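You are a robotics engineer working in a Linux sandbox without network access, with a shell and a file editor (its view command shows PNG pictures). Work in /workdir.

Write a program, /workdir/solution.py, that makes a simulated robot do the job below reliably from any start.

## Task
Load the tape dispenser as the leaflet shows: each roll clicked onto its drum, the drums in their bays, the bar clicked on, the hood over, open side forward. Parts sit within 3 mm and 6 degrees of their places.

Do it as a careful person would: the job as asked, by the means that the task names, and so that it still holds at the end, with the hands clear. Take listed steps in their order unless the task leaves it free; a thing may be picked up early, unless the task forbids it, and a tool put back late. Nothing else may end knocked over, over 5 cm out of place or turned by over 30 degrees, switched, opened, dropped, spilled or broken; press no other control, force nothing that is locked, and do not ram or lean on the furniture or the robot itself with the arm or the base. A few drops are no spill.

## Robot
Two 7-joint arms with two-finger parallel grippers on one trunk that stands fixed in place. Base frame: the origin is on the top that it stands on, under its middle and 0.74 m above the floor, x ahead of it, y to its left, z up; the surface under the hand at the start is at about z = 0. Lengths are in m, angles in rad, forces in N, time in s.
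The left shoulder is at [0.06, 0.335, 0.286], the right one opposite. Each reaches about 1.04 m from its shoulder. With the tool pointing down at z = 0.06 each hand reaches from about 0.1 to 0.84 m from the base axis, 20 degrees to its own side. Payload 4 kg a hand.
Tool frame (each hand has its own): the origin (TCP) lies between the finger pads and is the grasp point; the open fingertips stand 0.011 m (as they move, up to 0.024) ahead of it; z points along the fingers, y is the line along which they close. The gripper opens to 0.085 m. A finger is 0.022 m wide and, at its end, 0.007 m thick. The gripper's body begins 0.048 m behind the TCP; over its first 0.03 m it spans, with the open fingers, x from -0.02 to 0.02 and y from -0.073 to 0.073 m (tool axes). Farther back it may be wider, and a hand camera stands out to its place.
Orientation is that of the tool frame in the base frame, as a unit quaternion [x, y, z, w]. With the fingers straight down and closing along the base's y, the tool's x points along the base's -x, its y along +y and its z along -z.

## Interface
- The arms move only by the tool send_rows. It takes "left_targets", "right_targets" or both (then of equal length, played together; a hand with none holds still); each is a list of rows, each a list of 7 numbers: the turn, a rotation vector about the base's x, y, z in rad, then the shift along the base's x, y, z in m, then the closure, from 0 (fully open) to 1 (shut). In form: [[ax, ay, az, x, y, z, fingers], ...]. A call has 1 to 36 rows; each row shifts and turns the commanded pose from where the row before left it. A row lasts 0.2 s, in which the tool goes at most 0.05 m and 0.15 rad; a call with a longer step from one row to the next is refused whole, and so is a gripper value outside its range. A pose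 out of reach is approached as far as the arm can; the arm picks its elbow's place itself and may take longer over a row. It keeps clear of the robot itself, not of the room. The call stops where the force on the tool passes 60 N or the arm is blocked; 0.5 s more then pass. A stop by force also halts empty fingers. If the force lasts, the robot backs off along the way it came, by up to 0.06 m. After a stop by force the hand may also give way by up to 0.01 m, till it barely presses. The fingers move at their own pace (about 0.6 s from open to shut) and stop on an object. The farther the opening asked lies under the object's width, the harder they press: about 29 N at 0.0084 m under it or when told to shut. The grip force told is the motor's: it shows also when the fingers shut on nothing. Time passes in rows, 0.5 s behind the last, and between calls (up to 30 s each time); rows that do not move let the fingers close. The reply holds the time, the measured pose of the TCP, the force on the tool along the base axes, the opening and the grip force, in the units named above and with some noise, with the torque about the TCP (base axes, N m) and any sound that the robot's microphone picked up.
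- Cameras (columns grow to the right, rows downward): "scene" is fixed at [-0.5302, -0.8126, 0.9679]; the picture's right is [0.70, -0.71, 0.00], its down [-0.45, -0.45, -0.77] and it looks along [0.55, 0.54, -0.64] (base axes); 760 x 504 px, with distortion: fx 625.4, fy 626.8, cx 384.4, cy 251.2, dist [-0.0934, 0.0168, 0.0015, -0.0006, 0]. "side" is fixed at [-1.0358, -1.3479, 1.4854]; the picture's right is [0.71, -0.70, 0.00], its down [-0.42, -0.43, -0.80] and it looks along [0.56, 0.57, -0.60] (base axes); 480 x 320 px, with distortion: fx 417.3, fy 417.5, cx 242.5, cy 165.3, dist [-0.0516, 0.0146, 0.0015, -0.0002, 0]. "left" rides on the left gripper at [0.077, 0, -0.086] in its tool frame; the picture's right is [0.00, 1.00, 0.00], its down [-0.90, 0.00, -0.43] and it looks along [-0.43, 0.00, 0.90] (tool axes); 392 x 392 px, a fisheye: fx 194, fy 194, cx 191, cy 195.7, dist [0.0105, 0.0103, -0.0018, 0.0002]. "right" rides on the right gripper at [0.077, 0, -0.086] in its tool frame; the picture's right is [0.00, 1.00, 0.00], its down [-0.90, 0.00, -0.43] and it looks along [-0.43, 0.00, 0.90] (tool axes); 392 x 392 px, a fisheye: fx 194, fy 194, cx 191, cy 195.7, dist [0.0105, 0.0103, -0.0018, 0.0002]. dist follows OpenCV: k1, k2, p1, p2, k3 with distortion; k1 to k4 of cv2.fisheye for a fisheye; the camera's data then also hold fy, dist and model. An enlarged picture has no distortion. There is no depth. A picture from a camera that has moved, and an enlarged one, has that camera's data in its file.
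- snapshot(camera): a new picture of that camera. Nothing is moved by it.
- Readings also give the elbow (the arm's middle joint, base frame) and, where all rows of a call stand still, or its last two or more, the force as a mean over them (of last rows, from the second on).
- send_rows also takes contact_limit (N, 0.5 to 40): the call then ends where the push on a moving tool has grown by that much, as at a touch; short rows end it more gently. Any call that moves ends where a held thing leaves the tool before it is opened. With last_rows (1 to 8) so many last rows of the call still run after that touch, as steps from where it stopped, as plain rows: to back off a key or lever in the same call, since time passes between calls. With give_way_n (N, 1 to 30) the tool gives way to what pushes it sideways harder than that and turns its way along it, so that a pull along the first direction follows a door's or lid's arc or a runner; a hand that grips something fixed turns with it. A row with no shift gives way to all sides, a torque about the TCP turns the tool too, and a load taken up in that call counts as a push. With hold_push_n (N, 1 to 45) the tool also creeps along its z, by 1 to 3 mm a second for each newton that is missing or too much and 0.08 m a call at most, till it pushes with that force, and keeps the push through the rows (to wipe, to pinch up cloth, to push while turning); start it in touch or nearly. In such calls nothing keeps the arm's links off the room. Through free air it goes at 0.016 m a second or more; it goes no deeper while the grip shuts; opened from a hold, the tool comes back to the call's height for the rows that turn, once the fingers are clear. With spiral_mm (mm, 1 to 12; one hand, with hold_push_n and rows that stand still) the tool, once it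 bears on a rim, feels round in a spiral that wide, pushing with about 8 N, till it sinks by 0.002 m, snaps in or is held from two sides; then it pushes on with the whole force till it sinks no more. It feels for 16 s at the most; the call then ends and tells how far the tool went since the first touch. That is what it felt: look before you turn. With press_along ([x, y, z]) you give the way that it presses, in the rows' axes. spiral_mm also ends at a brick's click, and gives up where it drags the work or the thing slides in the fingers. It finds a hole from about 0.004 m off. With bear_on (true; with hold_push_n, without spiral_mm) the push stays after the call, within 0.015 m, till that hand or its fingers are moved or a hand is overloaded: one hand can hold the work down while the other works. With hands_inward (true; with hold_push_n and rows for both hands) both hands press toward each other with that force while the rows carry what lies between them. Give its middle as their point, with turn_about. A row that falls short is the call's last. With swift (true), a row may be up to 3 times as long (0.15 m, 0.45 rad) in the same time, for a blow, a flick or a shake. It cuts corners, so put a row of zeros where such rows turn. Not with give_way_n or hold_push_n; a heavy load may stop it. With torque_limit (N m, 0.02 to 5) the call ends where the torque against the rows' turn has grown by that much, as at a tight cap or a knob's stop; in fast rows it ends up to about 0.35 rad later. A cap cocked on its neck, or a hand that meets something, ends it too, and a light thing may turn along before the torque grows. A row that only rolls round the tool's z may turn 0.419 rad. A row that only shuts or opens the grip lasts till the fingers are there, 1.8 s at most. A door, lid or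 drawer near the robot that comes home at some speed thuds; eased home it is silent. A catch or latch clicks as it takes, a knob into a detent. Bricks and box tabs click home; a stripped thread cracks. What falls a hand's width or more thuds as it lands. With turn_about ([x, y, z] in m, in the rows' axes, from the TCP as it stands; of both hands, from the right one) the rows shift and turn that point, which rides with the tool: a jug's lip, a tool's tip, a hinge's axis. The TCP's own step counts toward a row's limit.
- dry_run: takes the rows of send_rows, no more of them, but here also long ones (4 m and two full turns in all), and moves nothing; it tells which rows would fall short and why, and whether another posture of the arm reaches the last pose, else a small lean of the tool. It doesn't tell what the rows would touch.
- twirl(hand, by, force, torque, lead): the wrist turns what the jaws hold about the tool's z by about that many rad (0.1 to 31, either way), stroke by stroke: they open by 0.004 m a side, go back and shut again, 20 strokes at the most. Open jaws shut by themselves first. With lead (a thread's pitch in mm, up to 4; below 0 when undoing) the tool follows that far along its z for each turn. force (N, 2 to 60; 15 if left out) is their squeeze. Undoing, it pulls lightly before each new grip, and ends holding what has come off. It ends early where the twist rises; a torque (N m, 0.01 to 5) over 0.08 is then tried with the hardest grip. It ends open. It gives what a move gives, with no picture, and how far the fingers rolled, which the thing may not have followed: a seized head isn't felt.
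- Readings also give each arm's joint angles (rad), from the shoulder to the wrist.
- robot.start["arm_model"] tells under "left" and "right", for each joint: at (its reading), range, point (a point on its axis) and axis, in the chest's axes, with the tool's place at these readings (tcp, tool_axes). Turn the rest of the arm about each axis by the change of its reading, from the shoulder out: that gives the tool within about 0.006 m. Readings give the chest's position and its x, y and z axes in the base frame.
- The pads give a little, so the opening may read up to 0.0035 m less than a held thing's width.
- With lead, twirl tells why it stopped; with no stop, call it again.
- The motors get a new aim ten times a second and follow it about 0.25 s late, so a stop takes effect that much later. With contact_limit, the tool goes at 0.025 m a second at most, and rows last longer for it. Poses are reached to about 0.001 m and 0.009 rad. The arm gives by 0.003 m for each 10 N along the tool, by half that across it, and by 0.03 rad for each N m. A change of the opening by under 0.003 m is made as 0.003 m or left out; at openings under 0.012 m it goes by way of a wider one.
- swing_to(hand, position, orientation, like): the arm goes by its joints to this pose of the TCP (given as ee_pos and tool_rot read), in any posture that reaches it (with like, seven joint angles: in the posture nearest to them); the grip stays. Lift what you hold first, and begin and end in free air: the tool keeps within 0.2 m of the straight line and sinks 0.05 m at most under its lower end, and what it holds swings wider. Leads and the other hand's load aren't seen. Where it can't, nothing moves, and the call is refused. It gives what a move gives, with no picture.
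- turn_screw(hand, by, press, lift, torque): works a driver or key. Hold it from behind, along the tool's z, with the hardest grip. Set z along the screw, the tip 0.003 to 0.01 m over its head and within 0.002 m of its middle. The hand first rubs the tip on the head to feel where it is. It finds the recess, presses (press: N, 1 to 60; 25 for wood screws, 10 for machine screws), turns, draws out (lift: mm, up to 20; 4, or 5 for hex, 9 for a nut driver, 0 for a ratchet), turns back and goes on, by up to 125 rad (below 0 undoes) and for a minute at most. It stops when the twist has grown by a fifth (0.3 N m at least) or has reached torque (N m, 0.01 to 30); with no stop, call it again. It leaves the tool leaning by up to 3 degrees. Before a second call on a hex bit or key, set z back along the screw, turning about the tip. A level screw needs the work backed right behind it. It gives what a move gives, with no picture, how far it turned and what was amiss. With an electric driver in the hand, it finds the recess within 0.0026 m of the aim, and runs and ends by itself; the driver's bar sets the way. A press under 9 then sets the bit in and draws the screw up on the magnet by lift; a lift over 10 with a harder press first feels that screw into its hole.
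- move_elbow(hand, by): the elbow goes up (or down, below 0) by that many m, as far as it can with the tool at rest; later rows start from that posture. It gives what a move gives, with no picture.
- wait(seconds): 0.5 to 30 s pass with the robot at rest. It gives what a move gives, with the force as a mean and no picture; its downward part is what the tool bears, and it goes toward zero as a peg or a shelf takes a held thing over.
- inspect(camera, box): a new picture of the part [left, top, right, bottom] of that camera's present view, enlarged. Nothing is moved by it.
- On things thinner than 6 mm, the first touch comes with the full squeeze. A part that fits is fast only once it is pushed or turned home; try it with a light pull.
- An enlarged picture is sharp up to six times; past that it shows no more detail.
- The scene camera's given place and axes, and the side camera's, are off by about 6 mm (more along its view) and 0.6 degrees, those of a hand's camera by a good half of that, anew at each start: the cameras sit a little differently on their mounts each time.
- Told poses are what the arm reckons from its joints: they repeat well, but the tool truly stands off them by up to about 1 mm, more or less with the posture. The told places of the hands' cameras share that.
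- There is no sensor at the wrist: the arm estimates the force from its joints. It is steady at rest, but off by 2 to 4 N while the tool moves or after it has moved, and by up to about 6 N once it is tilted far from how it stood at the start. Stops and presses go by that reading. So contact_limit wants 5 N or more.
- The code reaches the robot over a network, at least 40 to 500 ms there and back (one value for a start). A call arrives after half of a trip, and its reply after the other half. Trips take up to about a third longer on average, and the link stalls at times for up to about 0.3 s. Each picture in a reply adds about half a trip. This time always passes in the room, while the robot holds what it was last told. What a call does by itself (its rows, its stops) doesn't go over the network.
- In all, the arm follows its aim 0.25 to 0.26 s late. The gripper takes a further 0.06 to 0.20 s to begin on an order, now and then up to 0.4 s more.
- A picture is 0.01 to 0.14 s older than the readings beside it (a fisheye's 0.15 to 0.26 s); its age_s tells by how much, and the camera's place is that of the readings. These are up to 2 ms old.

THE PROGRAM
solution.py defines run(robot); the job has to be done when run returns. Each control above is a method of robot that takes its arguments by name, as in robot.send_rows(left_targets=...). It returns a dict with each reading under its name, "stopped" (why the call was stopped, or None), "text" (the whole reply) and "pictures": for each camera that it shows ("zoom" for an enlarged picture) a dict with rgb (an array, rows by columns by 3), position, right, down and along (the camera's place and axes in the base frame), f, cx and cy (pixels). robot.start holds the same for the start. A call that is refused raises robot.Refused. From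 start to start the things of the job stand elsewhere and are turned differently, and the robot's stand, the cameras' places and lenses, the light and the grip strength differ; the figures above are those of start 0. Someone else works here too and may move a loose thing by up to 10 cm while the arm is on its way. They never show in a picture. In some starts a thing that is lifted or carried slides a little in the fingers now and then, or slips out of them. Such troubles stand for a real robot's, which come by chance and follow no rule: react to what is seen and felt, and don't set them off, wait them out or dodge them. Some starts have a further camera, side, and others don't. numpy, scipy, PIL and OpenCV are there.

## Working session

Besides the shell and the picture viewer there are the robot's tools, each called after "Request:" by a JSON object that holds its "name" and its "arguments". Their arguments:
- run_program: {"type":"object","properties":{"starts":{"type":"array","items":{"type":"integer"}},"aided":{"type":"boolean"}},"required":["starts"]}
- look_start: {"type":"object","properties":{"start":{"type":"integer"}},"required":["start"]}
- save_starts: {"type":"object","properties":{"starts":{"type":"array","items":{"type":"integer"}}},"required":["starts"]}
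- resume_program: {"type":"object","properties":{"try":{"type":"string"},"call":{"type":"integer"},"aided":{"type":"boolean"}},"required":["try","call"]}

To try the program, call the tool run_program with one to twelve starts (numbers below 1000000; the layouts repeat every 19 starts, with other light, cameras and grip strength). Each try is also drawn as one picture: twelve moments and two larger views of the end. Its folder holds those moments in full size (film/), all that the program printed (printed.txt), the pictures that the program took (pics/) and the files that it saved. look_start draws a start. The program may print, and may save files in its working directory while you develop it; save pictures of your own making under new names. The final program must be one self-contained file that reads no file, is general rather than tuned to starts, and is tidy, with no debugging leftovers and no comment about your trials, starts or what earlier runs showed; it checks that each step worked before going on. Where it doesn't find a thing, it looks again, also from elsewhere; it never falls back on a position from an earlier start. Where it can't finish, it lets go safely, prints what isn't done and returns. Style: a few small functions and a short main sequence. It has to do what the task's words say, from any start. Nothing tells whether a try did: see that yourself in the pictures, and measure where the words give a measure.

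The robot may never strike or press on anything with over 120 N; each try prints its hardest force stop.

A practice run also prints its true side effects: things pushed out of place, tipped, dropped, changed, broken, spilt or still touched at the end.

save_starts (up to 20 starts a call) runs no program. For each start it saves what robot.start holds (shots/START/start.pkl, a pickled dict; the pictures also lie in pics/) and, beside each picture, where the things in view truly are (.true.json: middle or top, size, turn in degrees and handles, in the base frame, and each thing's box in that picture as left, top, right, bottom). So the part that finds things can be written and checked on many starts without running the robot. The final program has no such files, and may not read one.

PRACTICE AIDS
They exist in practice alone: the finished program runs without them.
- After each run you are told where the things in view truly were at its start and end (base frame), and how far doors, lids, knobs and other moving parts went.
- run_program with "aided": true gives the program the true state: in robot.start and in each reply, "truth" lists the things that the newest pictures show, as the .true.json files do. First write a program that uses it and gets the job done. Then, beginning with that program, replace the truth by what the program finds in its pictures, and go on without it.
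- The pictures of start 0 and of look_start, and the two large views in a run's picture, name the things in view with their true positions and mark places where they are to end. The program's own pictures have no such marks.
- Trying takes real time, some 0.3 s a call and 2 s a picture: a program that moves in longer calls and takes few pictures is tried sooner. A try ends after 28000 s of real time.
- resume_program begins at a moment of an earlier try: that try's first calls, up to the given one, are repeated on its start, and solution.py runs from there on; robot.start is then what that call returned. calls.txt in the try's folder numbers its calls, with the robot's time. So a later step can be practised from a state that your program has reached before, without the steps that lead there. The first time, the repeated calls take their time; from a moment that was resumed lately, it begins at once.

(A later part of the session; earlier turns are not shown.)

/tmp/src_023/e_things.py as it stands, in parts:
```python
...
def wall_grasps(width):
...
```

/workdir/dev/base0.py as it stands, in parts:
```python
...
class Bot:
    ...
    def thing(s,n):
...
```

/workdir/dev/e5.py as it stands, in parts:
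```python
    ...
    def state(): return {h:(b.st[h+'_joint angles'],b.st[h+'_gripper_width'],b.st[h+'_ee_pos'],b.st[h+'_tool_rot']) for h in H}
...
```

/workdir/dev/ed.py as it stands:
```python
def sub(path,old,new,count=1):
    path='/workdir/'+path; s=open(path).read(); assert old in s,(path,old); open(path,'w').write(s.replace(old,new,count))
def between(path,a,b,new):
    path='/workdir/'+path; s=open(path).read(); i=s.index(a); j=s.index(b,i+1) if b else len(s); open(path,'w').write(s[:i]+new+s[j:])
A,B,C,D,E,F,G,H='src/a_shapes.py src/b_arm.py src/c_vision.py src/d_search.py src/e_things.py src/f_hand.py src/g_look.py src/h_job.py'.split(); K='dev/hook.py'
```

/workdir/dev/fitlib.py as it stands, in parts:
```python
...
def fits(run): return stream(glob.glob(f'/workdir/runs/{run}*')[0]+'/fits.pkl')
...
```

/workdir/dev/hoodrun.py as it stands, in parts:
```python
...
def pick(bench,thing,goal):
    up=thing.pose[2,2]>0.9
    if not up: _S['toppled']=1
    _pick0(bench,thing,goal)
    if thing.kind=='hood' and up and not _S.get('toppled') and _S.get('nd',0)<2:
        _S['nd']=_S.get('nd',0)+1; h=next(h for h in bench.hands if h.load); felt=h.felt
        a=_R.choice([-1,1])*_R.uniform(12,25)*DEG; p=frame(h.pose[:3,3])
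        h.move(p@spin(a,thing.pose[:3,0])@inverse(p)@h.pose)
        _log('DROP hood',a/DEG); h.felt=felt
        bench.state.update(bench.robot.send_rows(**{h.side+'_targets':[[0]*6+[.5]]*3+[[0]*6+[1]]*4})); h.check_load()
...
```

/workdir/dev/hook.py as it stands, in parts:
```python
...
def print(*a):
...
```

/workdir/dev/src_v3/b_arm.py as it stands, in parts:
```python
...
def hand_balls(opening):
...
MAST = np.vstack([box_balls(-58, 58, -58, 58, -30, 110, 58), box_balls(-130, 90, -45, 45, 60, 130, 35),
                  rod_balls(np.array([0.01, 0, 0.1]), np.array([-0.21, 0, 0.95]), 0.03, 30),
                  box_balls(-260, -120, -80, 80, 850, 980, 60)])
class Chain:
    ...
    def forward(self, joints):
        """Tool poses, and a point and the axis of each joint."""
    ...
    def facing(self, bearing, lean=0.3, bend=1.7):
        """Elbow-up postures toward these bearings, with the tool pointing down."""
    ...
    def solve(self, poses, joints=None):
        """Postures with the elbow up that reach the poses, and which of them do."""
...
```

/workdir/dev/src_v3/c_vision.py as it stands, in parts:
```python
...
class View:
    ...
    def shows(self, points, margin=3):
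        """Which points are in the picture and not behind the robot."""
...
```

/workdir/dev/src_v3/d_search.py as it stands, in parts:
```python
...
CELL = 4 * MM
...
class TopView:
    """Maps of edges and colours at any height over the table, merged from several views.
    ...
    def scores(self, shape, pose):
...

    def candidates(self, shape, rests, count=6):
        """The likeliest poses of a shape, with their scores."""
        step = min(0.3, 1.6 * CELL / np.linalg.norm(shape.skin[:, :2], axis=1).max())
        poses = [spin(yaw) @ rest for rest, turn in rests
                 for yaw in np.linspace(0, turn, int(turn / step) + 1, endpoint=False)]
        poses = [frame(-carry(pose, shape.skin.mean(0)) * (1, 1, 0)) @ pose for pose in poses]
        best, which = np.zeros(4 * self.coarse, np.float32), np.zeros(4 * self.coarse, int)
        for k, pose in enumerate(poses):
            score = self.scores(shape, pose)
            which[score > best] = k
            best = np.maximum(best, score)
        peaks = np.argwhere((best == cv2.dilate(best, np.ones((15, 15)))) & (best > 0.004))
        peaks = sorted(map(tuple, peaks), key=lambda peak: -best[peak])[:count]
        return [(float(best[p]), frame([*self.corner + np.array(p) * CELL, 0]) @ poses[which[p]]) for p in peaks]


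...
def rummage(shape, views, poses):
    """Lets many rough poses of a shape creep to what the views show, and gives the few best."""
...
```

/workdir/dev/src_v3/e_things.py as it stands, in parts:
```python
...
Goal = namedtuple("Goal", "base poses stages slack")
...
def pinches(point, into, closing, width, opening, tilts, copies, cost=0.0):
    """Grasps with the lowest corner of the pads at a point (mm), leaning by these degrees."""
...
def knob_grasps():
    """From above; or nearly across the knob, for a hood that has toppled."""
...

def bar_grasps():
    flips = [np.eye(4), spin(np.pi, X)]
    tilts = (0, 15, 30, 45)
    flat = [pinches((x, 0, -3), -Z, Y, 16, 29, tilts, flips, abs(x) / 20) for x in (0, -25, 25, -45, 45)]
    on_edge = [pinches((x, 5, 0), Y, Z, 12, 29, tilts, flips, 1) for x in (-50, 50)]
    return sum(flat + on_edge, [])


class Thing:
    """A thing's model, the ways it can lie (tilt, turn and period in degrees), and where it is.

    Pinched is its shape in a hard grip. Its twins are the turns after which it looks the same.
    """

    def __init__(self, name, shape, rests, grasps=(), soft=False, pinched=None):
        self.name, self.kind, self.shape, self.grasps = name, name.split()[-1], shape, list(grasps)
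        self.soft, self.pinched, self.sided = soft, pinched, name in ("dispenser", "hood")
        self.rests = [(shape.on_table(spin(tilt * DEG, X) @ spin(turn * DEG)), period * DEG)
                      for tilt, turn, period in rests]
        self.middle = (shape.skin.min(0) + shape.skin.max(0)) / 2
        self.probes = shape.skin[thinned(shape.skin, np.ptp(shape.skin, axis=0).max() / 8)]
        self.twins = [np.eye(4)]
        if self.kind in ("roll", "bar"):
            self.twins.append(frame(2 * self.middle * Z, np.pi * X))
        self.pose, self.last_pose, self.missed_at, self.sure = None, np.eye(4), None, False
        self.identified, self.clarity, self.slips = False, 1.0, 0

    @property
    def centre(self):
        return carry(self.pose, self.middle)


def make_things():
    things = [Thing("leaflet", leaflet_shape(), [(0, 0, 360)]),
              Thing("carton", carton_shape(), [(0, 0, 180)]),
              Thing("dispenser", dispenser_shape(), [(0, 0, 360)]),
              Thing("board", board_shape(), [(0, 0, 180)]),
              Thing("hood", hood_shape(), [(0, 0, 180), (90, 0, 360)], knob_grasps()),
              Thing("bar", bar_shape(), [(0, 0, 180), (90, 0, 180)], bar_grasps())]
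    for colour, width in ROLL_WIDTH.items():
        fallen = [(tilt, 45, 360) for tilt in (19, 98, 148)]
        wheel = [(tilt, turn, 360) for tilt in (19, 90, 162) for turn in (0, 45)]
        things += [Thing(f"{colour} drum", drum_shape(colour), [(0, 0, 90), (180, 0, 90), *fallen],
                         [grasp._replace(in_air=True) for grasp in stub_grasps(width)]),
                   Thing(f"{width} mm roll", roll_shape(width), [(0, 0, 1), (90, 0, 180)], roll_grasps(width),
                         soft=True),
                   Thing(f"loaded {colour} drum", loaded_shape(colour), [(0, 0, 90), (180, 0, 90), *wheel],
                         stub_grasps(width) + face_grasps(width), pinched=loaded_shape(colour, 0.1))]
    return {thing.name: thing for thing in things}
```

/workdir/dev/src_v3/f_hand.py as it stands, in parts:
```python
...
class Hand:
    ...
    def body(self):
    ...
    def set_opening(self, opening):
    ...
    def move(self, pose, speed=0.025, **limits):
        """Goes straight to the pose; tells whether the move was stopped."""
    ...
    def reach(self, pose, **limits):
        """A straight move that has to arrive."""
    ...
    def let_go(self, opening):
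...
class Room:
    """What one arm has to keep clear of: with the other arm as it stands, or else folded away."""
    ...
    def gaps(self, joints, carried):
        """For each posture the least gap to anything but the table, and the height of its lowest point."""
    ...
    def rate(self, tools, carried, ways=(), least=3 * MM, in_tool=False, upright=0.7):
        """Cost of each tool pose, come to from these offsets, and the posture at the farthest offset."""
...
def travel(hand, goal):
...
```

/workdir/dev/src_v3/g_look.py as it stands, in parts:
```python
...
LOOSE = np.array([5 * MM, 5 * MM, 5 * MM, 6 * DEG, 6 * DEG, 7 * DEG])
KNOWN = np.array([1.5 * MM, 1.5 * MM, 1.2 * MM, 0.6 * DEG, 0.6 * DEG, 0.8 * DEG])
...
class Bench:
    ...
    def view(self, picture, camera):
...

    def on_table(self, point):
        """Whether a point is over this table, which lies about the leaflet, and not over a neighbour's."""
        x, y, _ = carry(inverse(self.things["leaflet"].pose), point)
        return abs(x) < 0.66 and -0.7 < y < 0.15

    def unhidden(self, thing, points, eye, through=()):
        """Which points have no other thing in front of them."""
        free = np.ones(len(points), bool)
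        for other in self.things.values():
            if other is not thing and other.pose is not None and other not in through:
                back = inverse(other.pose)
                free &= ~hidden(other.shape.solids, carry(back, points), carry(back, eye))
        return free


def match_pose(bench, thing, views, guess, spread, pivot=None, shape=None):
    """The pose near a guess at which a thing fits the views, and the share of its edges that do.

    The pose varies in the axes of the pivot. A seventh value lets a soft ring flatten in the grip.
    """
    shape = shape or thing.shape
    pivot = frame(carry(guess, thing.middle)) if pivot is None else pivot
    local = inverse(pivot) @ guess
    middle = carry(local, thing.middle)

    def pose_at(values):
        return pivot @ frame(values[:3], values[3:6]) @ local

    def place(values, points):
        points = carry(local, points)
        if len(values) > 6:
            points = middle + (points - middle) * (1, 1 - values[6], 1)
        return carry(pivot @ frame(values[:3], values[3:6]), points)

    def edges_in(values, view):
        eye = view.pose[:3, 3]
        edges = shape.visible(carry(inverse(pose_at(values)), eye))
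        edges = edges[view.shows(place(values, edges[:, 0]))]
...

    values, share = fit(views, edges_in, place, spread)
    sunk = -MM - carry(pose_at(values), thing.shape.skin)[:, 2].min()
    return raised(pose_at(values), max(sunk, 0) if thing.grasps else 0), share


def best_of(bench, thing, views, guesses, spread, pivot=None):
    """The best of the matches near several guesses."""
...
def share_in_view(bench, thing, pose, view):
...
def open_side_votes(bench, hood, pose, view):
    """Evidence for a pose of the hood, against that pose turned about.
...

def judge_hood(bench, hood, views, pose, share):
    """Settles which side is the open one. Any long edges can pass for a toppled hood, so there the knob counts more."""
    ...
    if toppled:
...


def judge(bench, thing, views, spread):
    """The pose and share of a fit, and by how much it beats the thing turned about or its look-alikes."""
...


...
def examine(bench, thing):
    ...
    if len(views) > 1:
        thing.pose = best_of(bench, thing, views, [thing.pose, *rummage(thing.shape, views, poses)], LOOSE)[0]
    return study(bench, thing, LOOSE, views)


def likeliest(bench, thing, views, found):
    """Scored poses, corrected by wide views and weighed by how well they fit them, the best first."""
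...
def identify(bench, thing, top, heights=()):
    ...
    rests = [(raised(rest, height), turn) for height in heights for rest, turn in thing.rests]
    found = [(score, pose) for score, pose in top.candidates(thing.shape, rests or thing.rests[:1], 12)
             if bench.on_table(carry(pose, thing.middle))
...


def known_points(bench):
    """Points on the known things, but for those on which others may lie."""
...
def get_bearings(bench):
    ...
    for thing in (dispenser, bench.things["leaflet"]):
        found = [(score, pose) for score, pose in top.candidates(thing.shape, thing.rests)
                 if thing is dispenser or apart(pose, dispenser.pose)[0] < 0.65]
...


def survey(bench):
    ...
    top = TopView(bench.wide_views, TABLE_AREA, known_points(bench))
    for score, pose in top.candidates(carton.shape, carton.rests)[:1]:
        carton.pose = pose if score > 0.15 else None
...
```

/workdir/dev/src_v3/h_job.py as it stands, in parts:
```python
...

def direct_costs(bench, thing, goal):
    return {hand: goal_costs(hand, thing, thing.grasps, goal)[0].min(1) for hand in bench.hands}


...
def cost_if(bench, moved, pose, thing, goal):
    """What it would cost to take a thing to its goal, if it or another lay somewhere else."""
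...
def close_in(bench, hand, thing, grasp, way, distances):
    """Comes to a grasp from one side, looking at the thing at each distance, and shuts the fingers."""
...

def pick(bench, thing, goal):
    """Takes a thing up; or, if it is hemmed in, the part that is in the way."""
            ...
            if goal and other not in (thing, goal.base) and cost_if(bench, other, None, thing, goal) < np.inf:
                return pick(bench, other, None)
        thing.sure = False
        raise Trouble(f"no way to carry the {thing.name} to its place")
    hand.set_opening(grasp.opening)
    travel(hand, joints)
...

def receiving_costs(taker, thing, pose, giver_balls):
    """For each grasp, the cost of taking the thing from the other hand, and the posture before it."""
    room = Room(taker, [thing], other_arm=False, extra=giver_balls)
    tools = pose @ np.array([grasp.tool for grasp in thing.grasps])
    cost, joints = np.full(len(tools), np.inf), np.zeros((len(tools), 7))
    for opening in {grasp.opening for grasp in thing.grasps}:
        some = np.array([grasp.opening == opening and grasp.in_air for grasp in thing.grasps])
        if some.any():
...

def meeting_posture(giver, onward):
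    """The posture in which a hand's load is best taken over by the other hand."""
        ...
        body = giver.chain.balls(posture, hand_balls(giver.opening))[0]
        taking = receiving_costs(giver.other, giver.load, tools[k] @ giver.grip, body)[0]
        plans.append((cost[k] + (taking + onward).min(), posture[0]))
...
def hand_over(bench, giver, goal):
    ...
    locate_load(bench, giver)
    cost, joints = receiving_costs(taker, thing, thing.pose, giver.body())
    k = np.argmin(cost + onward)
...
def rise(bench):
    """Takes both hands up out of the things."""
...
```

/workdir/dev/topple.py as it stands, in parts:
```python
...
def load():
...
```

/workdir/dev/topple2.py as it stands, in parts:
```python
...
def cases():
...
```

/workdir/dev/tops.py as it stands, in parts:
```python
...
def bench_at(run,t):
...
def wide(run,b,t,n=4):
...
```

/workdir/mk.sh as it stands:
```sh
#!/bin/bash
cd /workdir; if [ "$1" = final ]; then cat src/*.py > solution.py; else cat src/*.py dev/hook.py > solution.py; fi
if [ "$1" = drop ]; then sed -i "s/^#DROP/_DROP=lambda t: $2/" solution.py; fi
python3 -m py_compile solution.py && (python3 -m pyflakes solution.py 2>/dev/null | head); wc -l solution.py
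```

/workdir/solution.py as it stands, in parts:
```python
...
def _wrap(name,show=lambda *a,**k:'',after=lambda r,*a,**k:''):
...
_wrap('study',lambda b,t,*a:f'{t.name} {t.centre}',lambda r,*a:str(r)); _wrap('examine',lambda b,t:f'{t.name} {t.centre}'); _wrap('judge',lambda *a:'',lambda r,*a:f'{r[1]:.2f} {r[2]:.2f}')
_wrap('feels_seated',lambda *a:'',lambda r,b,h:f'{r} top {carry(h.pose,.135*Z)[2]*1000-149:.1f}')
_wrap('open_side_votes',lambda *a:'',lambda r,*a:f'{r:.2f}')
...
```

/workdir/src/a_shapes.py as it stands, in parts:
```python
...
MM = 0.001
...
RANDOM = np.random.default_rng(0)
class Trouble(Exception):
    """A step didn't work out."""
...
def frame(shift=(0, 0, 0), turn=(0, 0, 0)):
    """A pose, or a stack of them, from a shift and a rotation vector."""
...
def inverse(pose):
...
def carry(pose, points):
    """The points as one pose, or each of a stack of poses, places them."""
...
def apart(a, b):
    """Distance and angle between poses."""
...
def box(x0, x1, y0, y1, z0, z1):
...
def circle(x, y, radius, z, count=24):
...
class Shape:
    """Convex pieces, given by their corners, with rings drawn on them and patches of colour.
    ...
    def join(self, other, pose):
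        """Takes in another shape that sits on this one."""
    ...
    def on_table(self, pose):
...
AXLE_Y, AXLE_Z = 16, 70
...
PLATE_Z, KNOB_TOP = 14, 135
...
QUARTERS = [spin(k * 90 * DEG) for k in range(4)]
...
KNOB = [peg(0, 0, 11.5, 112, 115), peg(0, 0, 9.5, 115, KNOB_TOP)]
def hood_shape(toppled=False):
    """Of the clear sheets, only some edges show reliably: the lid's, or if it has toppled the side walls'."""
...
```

```bash
cd /workdir; python3 - <<'EOF'
exec(open('/workdir/dev/ed.py').read())
sub(E,"""    Pinched is its shape in a hard grip. Its twins are the turns after which it looks the same.
    \"\"\"

    def __init__(self, name, shape, rests, grasps=(), soft=False, pinched=None):
        self.name, self.kind, self.shape, self.grasps = name, name.split()[-1], shape, list(grasps)
        self.soft, self.pinched, self.sided = soft, pinched, name in ("dispenser", "hood")
""","""    Pinched is its shape in a hard grip, and toppled its shape as it shows when it has fallen over.
    Its twins are the turns after which it looks the same.
    \"\"\"

    def __init__(self, name, shape, rests, grasps=(), soft=False, pinched=None, toppled=None):
        self.name, self.kind, self.shape, self.grasps = name, name.split()[-1], shape, list(grasps)
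        self.soft, self.pinched, self.toppled, self.sided = soft, pinched, toppled, name in ("dispenser", "hood")
""")
sub(E,"""        return carry(self.pose, self.middle)
""","""        return carry(self.pose, self.middle)

    def lies_toppled(self, pose):
        return self.toppled is not None and abs(pose[2, 2]) < 0.5 and pose[2, 3] < 0.09

    def model(self, pose):
        return self.toppled if self.lies_toppled(pose) else self.shape
""")
sub(E,"knob_grasps()),","knob_grasps(), toppled=hood_shape(True)),")
sub(G,"    shape = shape or thing.shape\n","    shape = shape or thing.model(guess)\n")
sub(G,"""    sunk = -MM""","""    share *= 1.3 if shape is thing.toppled else 1
    sunk = -MM""")
sub(D,"""    def candidates(self, shape, rests, count=6):
        \"\"\"The likeliest poses of a shape, with their scores.\"\"\"
        step = min(0.3, 1.6 * CELL / np.linalg.norm(shape.skin[:, :2], axis=1).max())""","""    def candidates(self, thing, rests, count=6):
        \"\"\"The likeliest poses of a thing, with their scores.\"\"\"
        step = min(0.3, 1.6 * CELL / np.linalg.norm(thing.shape.skin[:, :2], axis=1).max())""")
sub(D,"carry(pose, shape.skin.mean(0)) * (1, 1, 0)) @ pose","carry(pose, thing.shape.skin.mean(0)) * (1, 1, 0)) @ pose")
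sub(D,"self.scores(shape, pose)","self.scores(thing.model(pose), pose)")
sub(G,"top.candidates(thing.shape, rests or","top.candidates(thing, rests or")
sub(G,"top.candidates(thing.shape, thing.rests)","top.candidates(thing, thing.rests)")
sub(G,"top.candidates(carton.shape,","top.candidates(carton,")
sub(G,"""        thing.pose = best_of(bench, thing, views, [thing.pose, *rummage(thing.shape, views, poses)], LOOSE)[0]
""","""        guesses = [thing.pose, *rummage(thing.model(thing.pose), views, poses)]
        thing.pose = best_of(bench, thing, views, guesses, LOOSE)[0]
""")
between(G,"def judge_hood(","def judge(",'''def knob_end(bench, hood, views, pose):
    """Of a toppled hood's pose and that pose end for end, the one that its knob bears out, and by how much."""
    middle, knob = frame(carry(pose, 56 * MM * Z)), Shape(KNOB, {}, step=4)
    poses, merits = [pose, middle @ QUARTERS[2] @ inverse(middle) @ pose], []
    for option in poses:
        tip = carry(option, [KNOB_TOP * MM * Z])
        shown = any(view.shows(tip) & bench.unhidden(hood, tip, view.pose[:3, 3]) for view in views)
        merits.append(match_pose(bench, hood, views, option, KNOWN, shape=knob)[1] if shown else 0.2)
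    return poses[np.argmax(merits)], np.ptp(merits)


def judge_hood(bench, hood, views, pose, share):
    """Settles which side is the open one."""
    toppled, lead = hood.lies_toppled(pose), 1
    if toppled:
        pose, lead = knob_end(bench, hood, views, pose)
    votes = sum(open_side_votes(bench, hood, pose, view) for view in views)
    if toppled or apart(pose, hood.last_pose)[0] < 0.04:
        votes += 2 * pose[:3, 0] @ hood.last_pose[:3, 0]
    return pose @ QUARTERS[0 if votes > 0 else 2], share, min(0.1 * abs(votes), lead) / len(views)


''')
EOF
cat > dev/topple3.py <<'EOF'
exec(open('/workdir/dev/topple2.py').read().split("if __name__")[0])
P_={}
for run,b,hood,S,setup,P,Q,sc in cases():
    P_[run]=P; row=[]
    for fs in S[:7]:
        views=setup(fs); 
        if max(share_in_view(b,hood,P,v) for v in views)<0.4: continue
        p,s=match_pose(b,hood,views,P,LOOSE); q,lead=knob_end(b,hood,views,p)
        row.append(f"{s:.2f} {'ok' if q is p else 'WRONG'} {lead:.2f}")
    print(run,' | '.join(row),flush=True)
pickle.dump(P_,open('/workdir/dev/toppled.pkl','wb'))
EOF
time python3 dev/topple3.py
```

```text
Traceback (most recent call last):
  File "/workdir/dev/topple3.py", line 1, in <module>
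    exec(open('/workdir/dev/topple2.py').read().split("if __name__")[0])
    ~~~~^^^^^^^^^^^^^^^^^^^^^^^^^^^^^^^^^^^^^^^^^^^^^^^^^^^^^^^^^^^^^^^^
  File "<string>", line 1
    exec(open('/workdir/dev/topple.py').read().split("
                                                     ^
SyntaxError: unterminated string literal (detected at line 1)

real	0m0.028s
user	0m0.022s
sys	0m0.005s
```

```bash
cd /workdir; sed -i '1s/.*/exec(open("\/workdir\/dev\/topple2.py").read().rsplit("if __name__",1)[0])/' dev/topple3.py; time python3 dev/topple3.py
```

```text
059_start111 0.76 ok 0.78 | 0.75 ok 0.59 | 0.67 ok 0.19 | 0.07 WRONG 0.07
059_start118 0.77 ok 0.79 | 0.84 ok 0.08 | 0.75 ok 0.44 | 0.34 ok 0.11
060_start111 0.41 WRONG 0.08 | 0.71 ok 0.59
062_start123 0.67 ok 0.20 | 0.32 ok 0.00 | 0.86 ok 0.12 | 0.72 ok 0.12
062_start125 0.67 ok 0.32 | 0.59 ok 0.46 | 0.73 ok 0.57
062_start126 0.53 ok 0.66 | 0.72 ok 0.60
062_start127 0.58 ok 0.20 | 0.74 ok 0.11 | 0.72 ok 0.38 | 0.62 ok 0.22 | 0.56 WRONG 0.06 | 0.67 ok 0.39
063_start132 0.61 ok 0.44 | 0.67 ok 0.37 | 0.66 ok 0.39 | 0.61 ok 0.30 | 0.58 ok 0.31 | 0.63 ok 0.47
real	0m27.346s
user	0m26.109s
sys	0m1.728s
```

```bash
cd /workdir; cat > dev/topple4.py <<'EOF'
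exec(open('/workdir/dev/tops.py').read())
PP=pickle.load(open('/workdir/dev/toppled.pkl','rb'))
MID=np.array([0,0,0.0675])
lid = [box(-92,92, -55, 55, 111.9, 112)]
sides=[box(x,x+3,-55,55,0,112) for x in(-92,89)]
paint={"black": [*circle(0, 0, 4, 132, 6), *circle(0, 0, 4, 122, 6)]}
alt={'old':hood_shape(),'sides':hood_shape(True),'s+l':Shape(KNOB,paint,drawn=KNOB+sides+lid,clear=[box(-92,92,-55,55,0,112)],step=8)}
for run in PP:
    d=glob.glob(f'/workdir/runs/{run}*')[0]; P=PP[run]
    L=[l for l in open(d+'/log.txt')]
    t0=next(float(l.split()[0]) for l in L if 'fit#' in l and ' hood ' in l and '/90 yaw' in l)
    F=[f for f in fits(run) if f['name']=='hood' and f['truth'] and f['truth']['tilt']==90 and len(f['views'])>=4 and f['views'][0]['model']]
    times=[]
    tc=[float(l.split()[0]) for l in L if 'cands' in l and float(l.split()[0])>=t0-1][:3]
    for t in tc:
        tp=max(float(l.split()[0]) for l in L if l.split()[1] in('find','->','PRINT') and 'follow' not in l and float(l.split()[0])<t-5)
        b=bench_at(run,t); hood=b.things['hood']; hood.pose=None
        calls=[c for c in (l.split() for l in open(d+'/calls.txt')) if c[3]=='snapshot' and tp<float(c[1])<=t]
        n=min(len(calls),7)
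        try: views=wide(run,b,tp,n)
        except ValueError: views=wide(run,b,tp,n-1)
        if not views: continue
        c=carry(P,MID); top=TopView(views,c[:2]+np.array([[-0.3],[0.3]])+0.05,known_points(b))
        row=[]
        for name,sh in alt.items():
            hood.toppled=sh; found=top.candidates(hood,hood.rests,12); hood.toppled=alt['sides']
            r0=[k for k,(s,p) in enumerate(found) if np.linalg.norm((carry(p,MID)-c)[:2])<0.03 and abs(p[2,2])<.5 and abs(p[:3,0]@P[:3,0])>.95]
            found=likeliest(b,hood,views,found)
            r1=[(k,round(s/found[0][0],2),round(s/found[min(1,len(found)-1)][0],1)) for k,(s,p) in enumerate(found) if np.linalg.norm((carry(p,MID)-c)[:2])<0.03 and abs(p[2,2])<.5 and abs(p[:3,0]@P[:3,0])>.95]
            row.append(f'{name} {r0} {r1}')
        print(run,t,len(views),' | '.join(row),flush=True)
EOF
time python3 dev/topple4.py 2>&1 | tail -30
```

```text
059_start111 1171.9 6 old [0] [(0, 1.0, 7.8)] | sides [0] [(0, 1.0, 26.2)] | s+l [0] [(0, 1.0, 17.2)]
059_start111 1273.5 7 old [0] [(0, 1.0, 17.9)] | sides [0] [(0, 1.0, 14.4)] | s+l [0] [(0, 1.0, 23.0)]
059_start111 1378.8 6 old [0] [(0, 1.0, 9.9)] | sides [0] [(0, 1.0, 31.2)] | s+l [0] [(0, 1.0, 15.1)]
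059_start118 2060.3 1 old [6] [(0, 1.0, 2.5)] | sides [10] [(2, 0.57, 0.6)] | s+l [11] [(2, 0.52, 0.6)]
059_start118 2175.5 6 old [4] [(0, 1.0, 2.8)] | sides [4] [(0, 1.0, 9.0)] | s+l [6] [(0, 1.0, 8.5)]
059_start118 2294.2 6 old [] [] | sides [11] [(0, 1.0, 2.0)] | s+l [10] [(0, 1.0, 2.5)]
Traceback (most recent call last):
  File "/workdir/dev/topple4.py", line 16, in <module>
    tp=max(float(l.split()[0]) for l in L if l.split()[1] in('find','->','PRINT') and 'follow' not in l and float(l.split()[0])<t-5)
  File "/workdir/dev/topple4.py", line 16, in <genexpr>
    tp=max(float(l.split()[0]) for l in L if l.split()[1] in('find','->','PRINT') and 'follow' not in l and float(l.split()[0])<t-5)
                                             ~~~~~~~~~^^^
IndexError: list index out of range
real	0m51.746s
user	0m55.870s
sys	0m1.010s
```

```bash
cd /workdir; sed -i "s|L=\[l for l in open(d+'/log.txt')\]|L=[l for l in open(d+'/log.txt') if len(l.split())>1 and l.split()[0].replace('.','').isdigit()]|; s|^for run in PP:|for run in list(PP)[2:]:|" dev/topple4.py; time python3 dev/topple4.py 2>&1 | tail -30
```

```text
062_start123 329.2 3 old [] [] | sides [] [] | s+l [] []
062_start123 444.9 6 old [] [] | sides [] [] | s+l [] []
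062_start123 533.2 3 old [] [] | sides [] [] | s+l [] []
062_start127 375.7 3 old [] [] | sides [6] [(0, 1.0, 4.6)] | s+l [8] [(0, 1.0, 2.5)]
062_start127 484.2 6 old [0] [(0, 1.0, 18.5)] | sides [0] [(0, 1.0, 21.4)] | s+l [0] [(0, 1.0, 16.7)]
063_start132 909.6 5 old [] [] | sides [0] [(0, 1.0, 5.3)] | s+l [3] [(0, 1.0, 5.2)]
063_start132 1036.9 6 old [8] [(0, 1.0, 1.7)] | sides [2] [(0, 1.0, 2.8)] | s+l [1] [(0, 1.0, 2.1)]
063_start132 1187.3 6 old [] [] | sides [] [] | s+l [] []
real	1m5.228s
user	1m10.405s
sys	0m1.366s
```

```bash
cd /workdir; python3 - <<'EOF'
exec(open('/workdir/dev/ed.py').read())
sub(E,"def bar_grasps():",'''def wall_grasps():
    """By the foot of a side wall, for sliding a hood that has toppled."""
    return pinches((90.5, 0, 18), Z, X, 3, 30, (30, 45, 58), QUARTERS[::2])


def bar_grasps():''')
between(G,"    def on_table(self, point):","    def unhidden",'''    def on_table(self, point, margin=0):
        """Whether a point is over this table, which lies about the leaflet, and not over a neighbour's."""
        x, y, _ = carry(inverse(self.things["leaflet"].pose), point)
        return abs(x) < 0.66 - margin and margin - 0.7 < y < 0.15 - margin

''')
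between(H,"def receiving_costs(","def meeting_posture(",'''def receiving_costs(taker, thing, pose, giver_balls):
    """For each grasp, the cost of taking the thing from the other hand, and the posture before it."""
    cost, joints = reaching_costs(taker, thing, pose, thing.grasps, [g.in_air for g in thing.grasps], giver_balls)
    return cost, joints


''')
s=open(H).read()
i=s.index("def receiving_costs("); j=s.index("def meeting_posture(")
s=s[:i]+s[j:]
s=s.replace("def direct_costs(",'''def reaching_costs(hand, thing, pose, grasps, giver_balls=MAST[:0]):
    """For each grasp, the cost of coming to the thing along the fingers, and the posture before it."""
    room = Room(hand, [thing], other_arm=False, extra=giver_balls)
    tools = pose @ np.array([grasp.tool for grasp in grasps])
    cost, joints = np.full(len(tools), np.inf), np.zeros((len(tools), 7))
    for opening in {grasp.opening for grasp in grasps}:
        some = np.array([grasp.opening == opening and (grasp.in_air or not len(giver_balls)) for grasp in grasps])
        if some.any():
            cost[some], joints[some] = room.rate(tools[some], hand_balls(opening), (-0.045 * Z, -0.09 * Z),
                                                 least=8 * MM, in_tool=True, upright=0.1)
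    return cost + [grasp.cost for grasp in grasps], joints


def direct_costs(''',1)
s=s.replace("receiving_costs(giver.other, giver.load, tools[k] @ giver.grip, body)","reaching_costs(giver.other, giver.load, tools[k] @ giver.grip, giver.load.grasps, body)")
s=s.replace("receiving_costs(taker, thing, thing.pose, giver.body())","reaching_costs(taker, thing, thing.pose, thing.grasps, giver.body())")
s=s.replace("def pick(bench, thing, goal):",'''def slide_ends(hand):
    """Tool poses in the open to which the load can be slid over the table in one straight move, the nearest first."""
    room, carried, spot = Room(hand), hand.carried(), hand.pose[:3, 3]
    shifts, turns = RANDOM.uniform(-1, 1, (2, 500, 3)) * [[(0.22, 0.22, 0)], [(0, 0, 2)]]
    joints, free = hand.joints, True
    gap = room.gaps(joints[None], carried)[0]
    for share in np.linspace(0, 1, 13)[1:] ** 1.5:
        tools = frame(spot + share * shifts, share * turns) @ frame(-spot) @ hand.pose
        before, least = joints, np.minimum(gap - MM, 0.012)
        joints, fine = hand.chain.solve(tools, before)
        gap = room.gaps(joints, carried)[0]
        free &= fine & (gap > least) & (np.abs(joints - before).max(1) < 0.5)
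    order = np.argsort(np.linalg.norm(shifts + 0.05 * turns, axis=1) - 3 * gap)
    return [tools[k] for k in order
            if free[k] and gap[k] > 0.02 and hand.bench.on_table(carry(tools[k] @ hand.grip, hand.load.middle), 0.16)]


def slide_clear(bench, hood, goal):
    """Slides a toppled hood by a side wall to where its knob can be taken."""
    grasps, choices = wall_grasps(), []
    for hand in bench.hands:
        cost, joints = reaching_costs(hand, hood, hood.pose, grasps)
        choices.append((cost.min(), hand, grasps[cost.argmin()], joints[cost.argmin()]))
    cost, hand, grasp, joints = min(choices, key=lambda choice: choice[0])
    hood.sure = False
    if cost == np.inf:
        raise Trouble("no way to get hold of the hood")
    hand.set_opening(grasp.opening)
    travel(hand, joints)
    close_in(bench, hand, hood, grasp, -(hood.pose @ grasp.tool)[:3, 2], (0.09, 0.035))
    hand.shunned.append(hand.pose)
    if ends := slide_ends(hand)[:40:2]:
        end = min(ends, key=lambda tool: cost_if(bench, hood, tool @ hand.grip, hood, goal))
        hand.move(end, speed=0.005, contact_limit=12)
    hand.let_go(grasp.opening)
    hand.reach(hand.pose @ frame(-0.09 * Z), speed=0.012)
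    rise(bench)


def pick(bench, thing, goal):''',1)
s=s.replace('''                return pick(bench, other, None)
''','''                return pick(bench, other, None)
        if thing.lies_toppled(thing.pose):
            return slide_clear(bench, thing, goal)
''',1)
open(H,'w').write(s)
EOF
./mk.sh; grep -n "receiving" src/*.py; awk 'length>120{print FILENAME": "FNR}' src/*.py
cat > dev/topple5.py <<'EOF'
exec(open('/workdir/dev/tops.py').read())
import time
PP=pickle.load(open('/workdir/dev/toppled.pkl','rb'))
for run,P in PP.items():
    b=bench_at(run,1e9); hood=b.things['hood']; hood.pose=P
    goal=Goal(b.things["dispenser"], [frame((0, AXLE_Y * MM, PLATE_Z * MM))], (0.12, 0.078, 0.014, -0.005), 7.5 * MM)
    t0=time.time(); c0=cost_if(b,hood,P,hood,goal); t1=time.time()-t0
    grasps=wall_grasps(); ch=[]
    for h in b.hands:
        cost,j=reaching_costs(h,hood,P,grasps); ch.append((cost.min(),h,grasps[cost.argmin()],j[cost.argmin()],np.sum(cost<np.inf)))
    c,h,g,j,n=min(ch,key=lambda x:x[0])
    print(run,hood.centre,'knob dir',P[:2,2],f'knob cost {c0:.1f} ({t1:.1f}s) wall',[(round(x[0],1),int(x[4])) for x in ch])
    if c==np.inf: continue
    tool=P@g.tool; jj=h.chain.solve(tool[None],j)[0][0]
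    o=h.other; park=o.chain.facing(np.sign(o.chain.points[0,1])*1.2,-0.35,1.65)[0]
    for hh,q in((h,jj),(o,park)):
        T=hh.chain.forward(q)[0][0]
        b.state.update({hh.side+'_joint angles':q,hh.side+'_ee_pos':T[:3,3],hh.side+'_tool_rot':Rotation.from_matrix(T[:3,:3]).as_quat(),hh.side+'_gripper_width':0.002})
    h.load,h.grip=hood,inverse(h.pose)@P
    t0=time.time(); ends=slide_ends(h); t1=time.time()-t0
    cs=[cost_if(b,hood,e@h.grip,hood,goal) for e in ends[:40:2]]
    print('    ends',len(ends),f'{t1:.1f}s',np.round(cs,1))
    if cs: e=ends[:40:2][int(np.argmin(cs))]; print('    ',apart(e,h.pose),carry(e@h.grip,hood.middle))
EOF
python3 dev/topple5.py
```

```text
2247 solution.py
059_start111 [ 0.34 -0.59  0.06] knob dir [-0.12 -0.99] knob cost 3.5 (1.0s) wall [(np.float64(1.2), 5), (np.float64(1.2), 5)]
    ends 41 9.8s [4.9 3.8 3.  3.2 7.9 inf 4.4 3.6 7.9 3.7 3.6 7.2 3.  inf 3.  3.  inf 3.6 3.6 3. ]
     (np.float64(0.23177973228120363), np.float64(0.771683492425136)) [ 0.12 -0.62  0.06]
059_start118 [ 0.49 -0.38  0.06] knob dir [-0.19 -0.98] knob cost 3.1 (1.2s) wall [(np.float64(1.2), 6), (np.float64(0.9), 6)]
    ends 24 3.9s [3.  7.8 3.  3.1 3.1 7.6 3.  3.  inf 2.9 3.  7.2]
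     (np.float64(0.15856047967404033), np.float64(0.613454132561465)) [ 0.37 -0.29  0.06]
060_start111 [ 0.34 -0.59  0.06] knob dir [-0.12 -0.99] knob cost 3.5 (1.0s) wall [(np.float64(1.2), 5), (np.float64(1.2), 5)]
    ends 49 9.4s [3.1 3.6 3.6 4.9 8.4 3.5 2.9 3.5 4.1 4.5 3.2 4.5 3.6 2.9 3.  3.  4.1 3.1 3.  3.7]
     (np.float64(0.13790498320071795), np.float64(0.5247524659386967)) [ 0.21 -0.61  0.06]
062_start123 [ 0.51 -0.11  0.05] knob dir [0.99 0.1 ] knob cost inf (0.9s) wall [(np.float64(1.3), 7), (np.float64(2.1), 4)]
    ends 8 23.1s [7.  6.9 7.7 7.7]
     (np.float64(0.09473240370665885), np.float64(0.7029688172799393)) [ 0.35 -0.2   0.06]
062_start125 [0.45 0.06 0.05] knob dir [0.21 0.98] knob cost inf (0.6s) wall [(np.float64(1.1), 6), (np.float64(1.3), 7)]
    ends 38 16.7s [7.9 9.5 7.9 inf 8.1 inf inf 7.5 inf 7.3 9.5 7.2 8.5 7.3 inf inf inf 7.9 inf]
     (np.float64(0.07063913367691499), np.float64(0.1270845205831703)) [0.38 0.05 0.05]
062_start126 [ 0.49 -0.13  0.05] knob dir [ 0.97 -0.26] knob cost inf (0.8s) wall [(np.float64(1.3), 9), (np.float64(1.7), 4)]
    ends 17 19.4s [11.4  7.8  inf  inf  inf  7.8  7.8  7.7  inf]
     (np.float64(0.1291179470337732), np.float64(0.43207928175494015)) [ 0.39 -0.14  0.05]
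062_start127 [ 0.24 -0.28  0.06] knob dir [-0.87 -0.5 ] knob cost inf (0.8s) wall [(np.float64(1.1), 8), (np.float64(1.1), 4)]
    ends 12 11.2s [3.2 2.8 7.3 3.4 6.9 3.2]
     (np.float64(0.25604181977719936), np.float64(1.1120970608063305)) [ 0.53 -0.42  0.05]
063_start132 [ 0.1  -0.08  0.06] knob dir [-0.97  0.26] knob cost inf (1.2s) wall [(np.float64(1.1), 9), (np.float64(1.4), 7)]
    ends 5 22.0s [8.4 8.4 7.9]
     (np.float64(0.19193165204137339), np.float64(0.3026489965364343)) [0.26 0.07 0.06]
```

```bash
cd /workdir; python3 - <<'EOF'
exec(open('/workdir/dev/ed.py').read())
between(H,"def slide_ends(hand):","def slide_clear(",'''def slide_ends(hand, count=1500):
    """Tool poses in the open to which the load can be slid over the table in one straight move, the nearest first."""
    room, carried, spot = Room(hand), hand.carried(), hand.pose[:3, 3]
    slides = RANDOM.uniform(-1, 1, (count, 2, 3)) * [(0.22, 0.22, 0), (0, 0, 2)]
    joints, gaps = np.tile(hand.joints, (count, 1)), room.gaps(hand.joints[None], carried)[0]
    for share in np.linspace(0, 1, 13)[1:] ** 1.5:
        tools = frame(spot + share * slides[:, 0], share * slides[:, 1]) @ frame(-spot) @ hand.pose
        reached, fine = hand.chain.solve(tools, joints)
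        least, gaps = np.minimum(gaps - MM, 0.012), room.gaps(reached, carried)[0]
        free = fine & (gaps > least) & (np.abs(reached - joints).max(1) < 0.5)
        if not free.any():
            return []
        slides, tools, joints, gaps = slides[free], tools[free], reached[free], gaps[free]
    order = np.argsort(np.linalg.norm(slides[:, 0] + 0.05 * slides[:, 1], axis=1) - 3 * gaps)
    return [tools[k] for k in order
            if gaps[k] > 0.02 and hand.bench.on_table(carry(tools[k] @ hand.grip, hand.load.middle), 0.16)]


''')
sub(H,"slide_ends(hand)[:40:2]","slide_ends(hand)[:60:3]")
sub(K,"_wrap('feels_seated'","_wrap('slide_clear',lambda b,t,g:f'{t.centre}',lambda r,b,t,g:f'{t.centre}'); _wrap('slide_ends',lambda h:'',lambda r,h:f'{len(r)}'); _wrap('knob_end',lambda *a:'',lambda r,*a:f'{r[1]:.2f}')\n_wrap('feels_seated'")
sub('dev/hoodrun.py',"    if not up: _S['toppled']=1\n","    if not up and not _S.get('toppled'):\n        _S['toppled']=1; return slide_clear(bench,thing,goal)\n")
sub('dev/hoodrun.py',"_R.uniform(12,25)","_R.uniform(16,27)")
sub('dev/hoodrun.py',"_S.get('nd',0)<2","_S.get('nd',0)<3")
EOF
sed -i 's/\[:40:2\]/[:60:3]/g' dev/topple5.py; python3 dev/topple5.py | grep ends | cut -c1-150; ./mk.sh; sed -i 's/^#DROP/_DROP=lambda t: 0/' solution.py; cat dev/hoodrun.py >> solution.py
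```

```text
    ends 145 17.2s [7.9 4.  3.2 4.2 7.9 7.9 2.9 2.9 7.9 3.9 2.9 4.1 7.9 7.5 4.4 4.1 4.7 3.8 4.8 inf]
    ends 116 7.3s [3.5 3.  8.5 8.1 3.  3.  3.1 9.  7.3 7.5 8.7 3.  3.  7.6 3.  3.  3.  3.  7.3 3. ]
    ends 117 18.7s [4.1 3.6 3.7 4.8 7.5 4.1 4.  2.9 4.9 4.  4.8 4.  3.5 3.9 inf 3.5 3.8 3.5 3.7 3.4]
    ends 25 53.0s [6.9 9.8 6.9 8.4 8.  inf inf 7.8 3.5]
    ends 108 33.8s [8.  9.1 8.1 7.9 9.1 inf inf inf 7.7 8.4 9.3 7.3 inf 7.7 7.1 7.4 8.7 7.3 inf inf]
    ends 46 25.6s [inf inf 9.  inf inf 7.7 8.  7.6 7.6 7.7 7.9 7.7 7.7 7.5 7.7 7.6]
    ends 42 25.1s [2.6 3.2 3.1 3.3 3.1 3.6 3.4 inf 3.2 7.4 8.  2.6 2.7 7.9]
    ends 35 25.1s [8.5 inf 8.  9.  8.3 7.8 9.  7.8 8.2 8.7 7.4 7.9]
2249 solution.py
```

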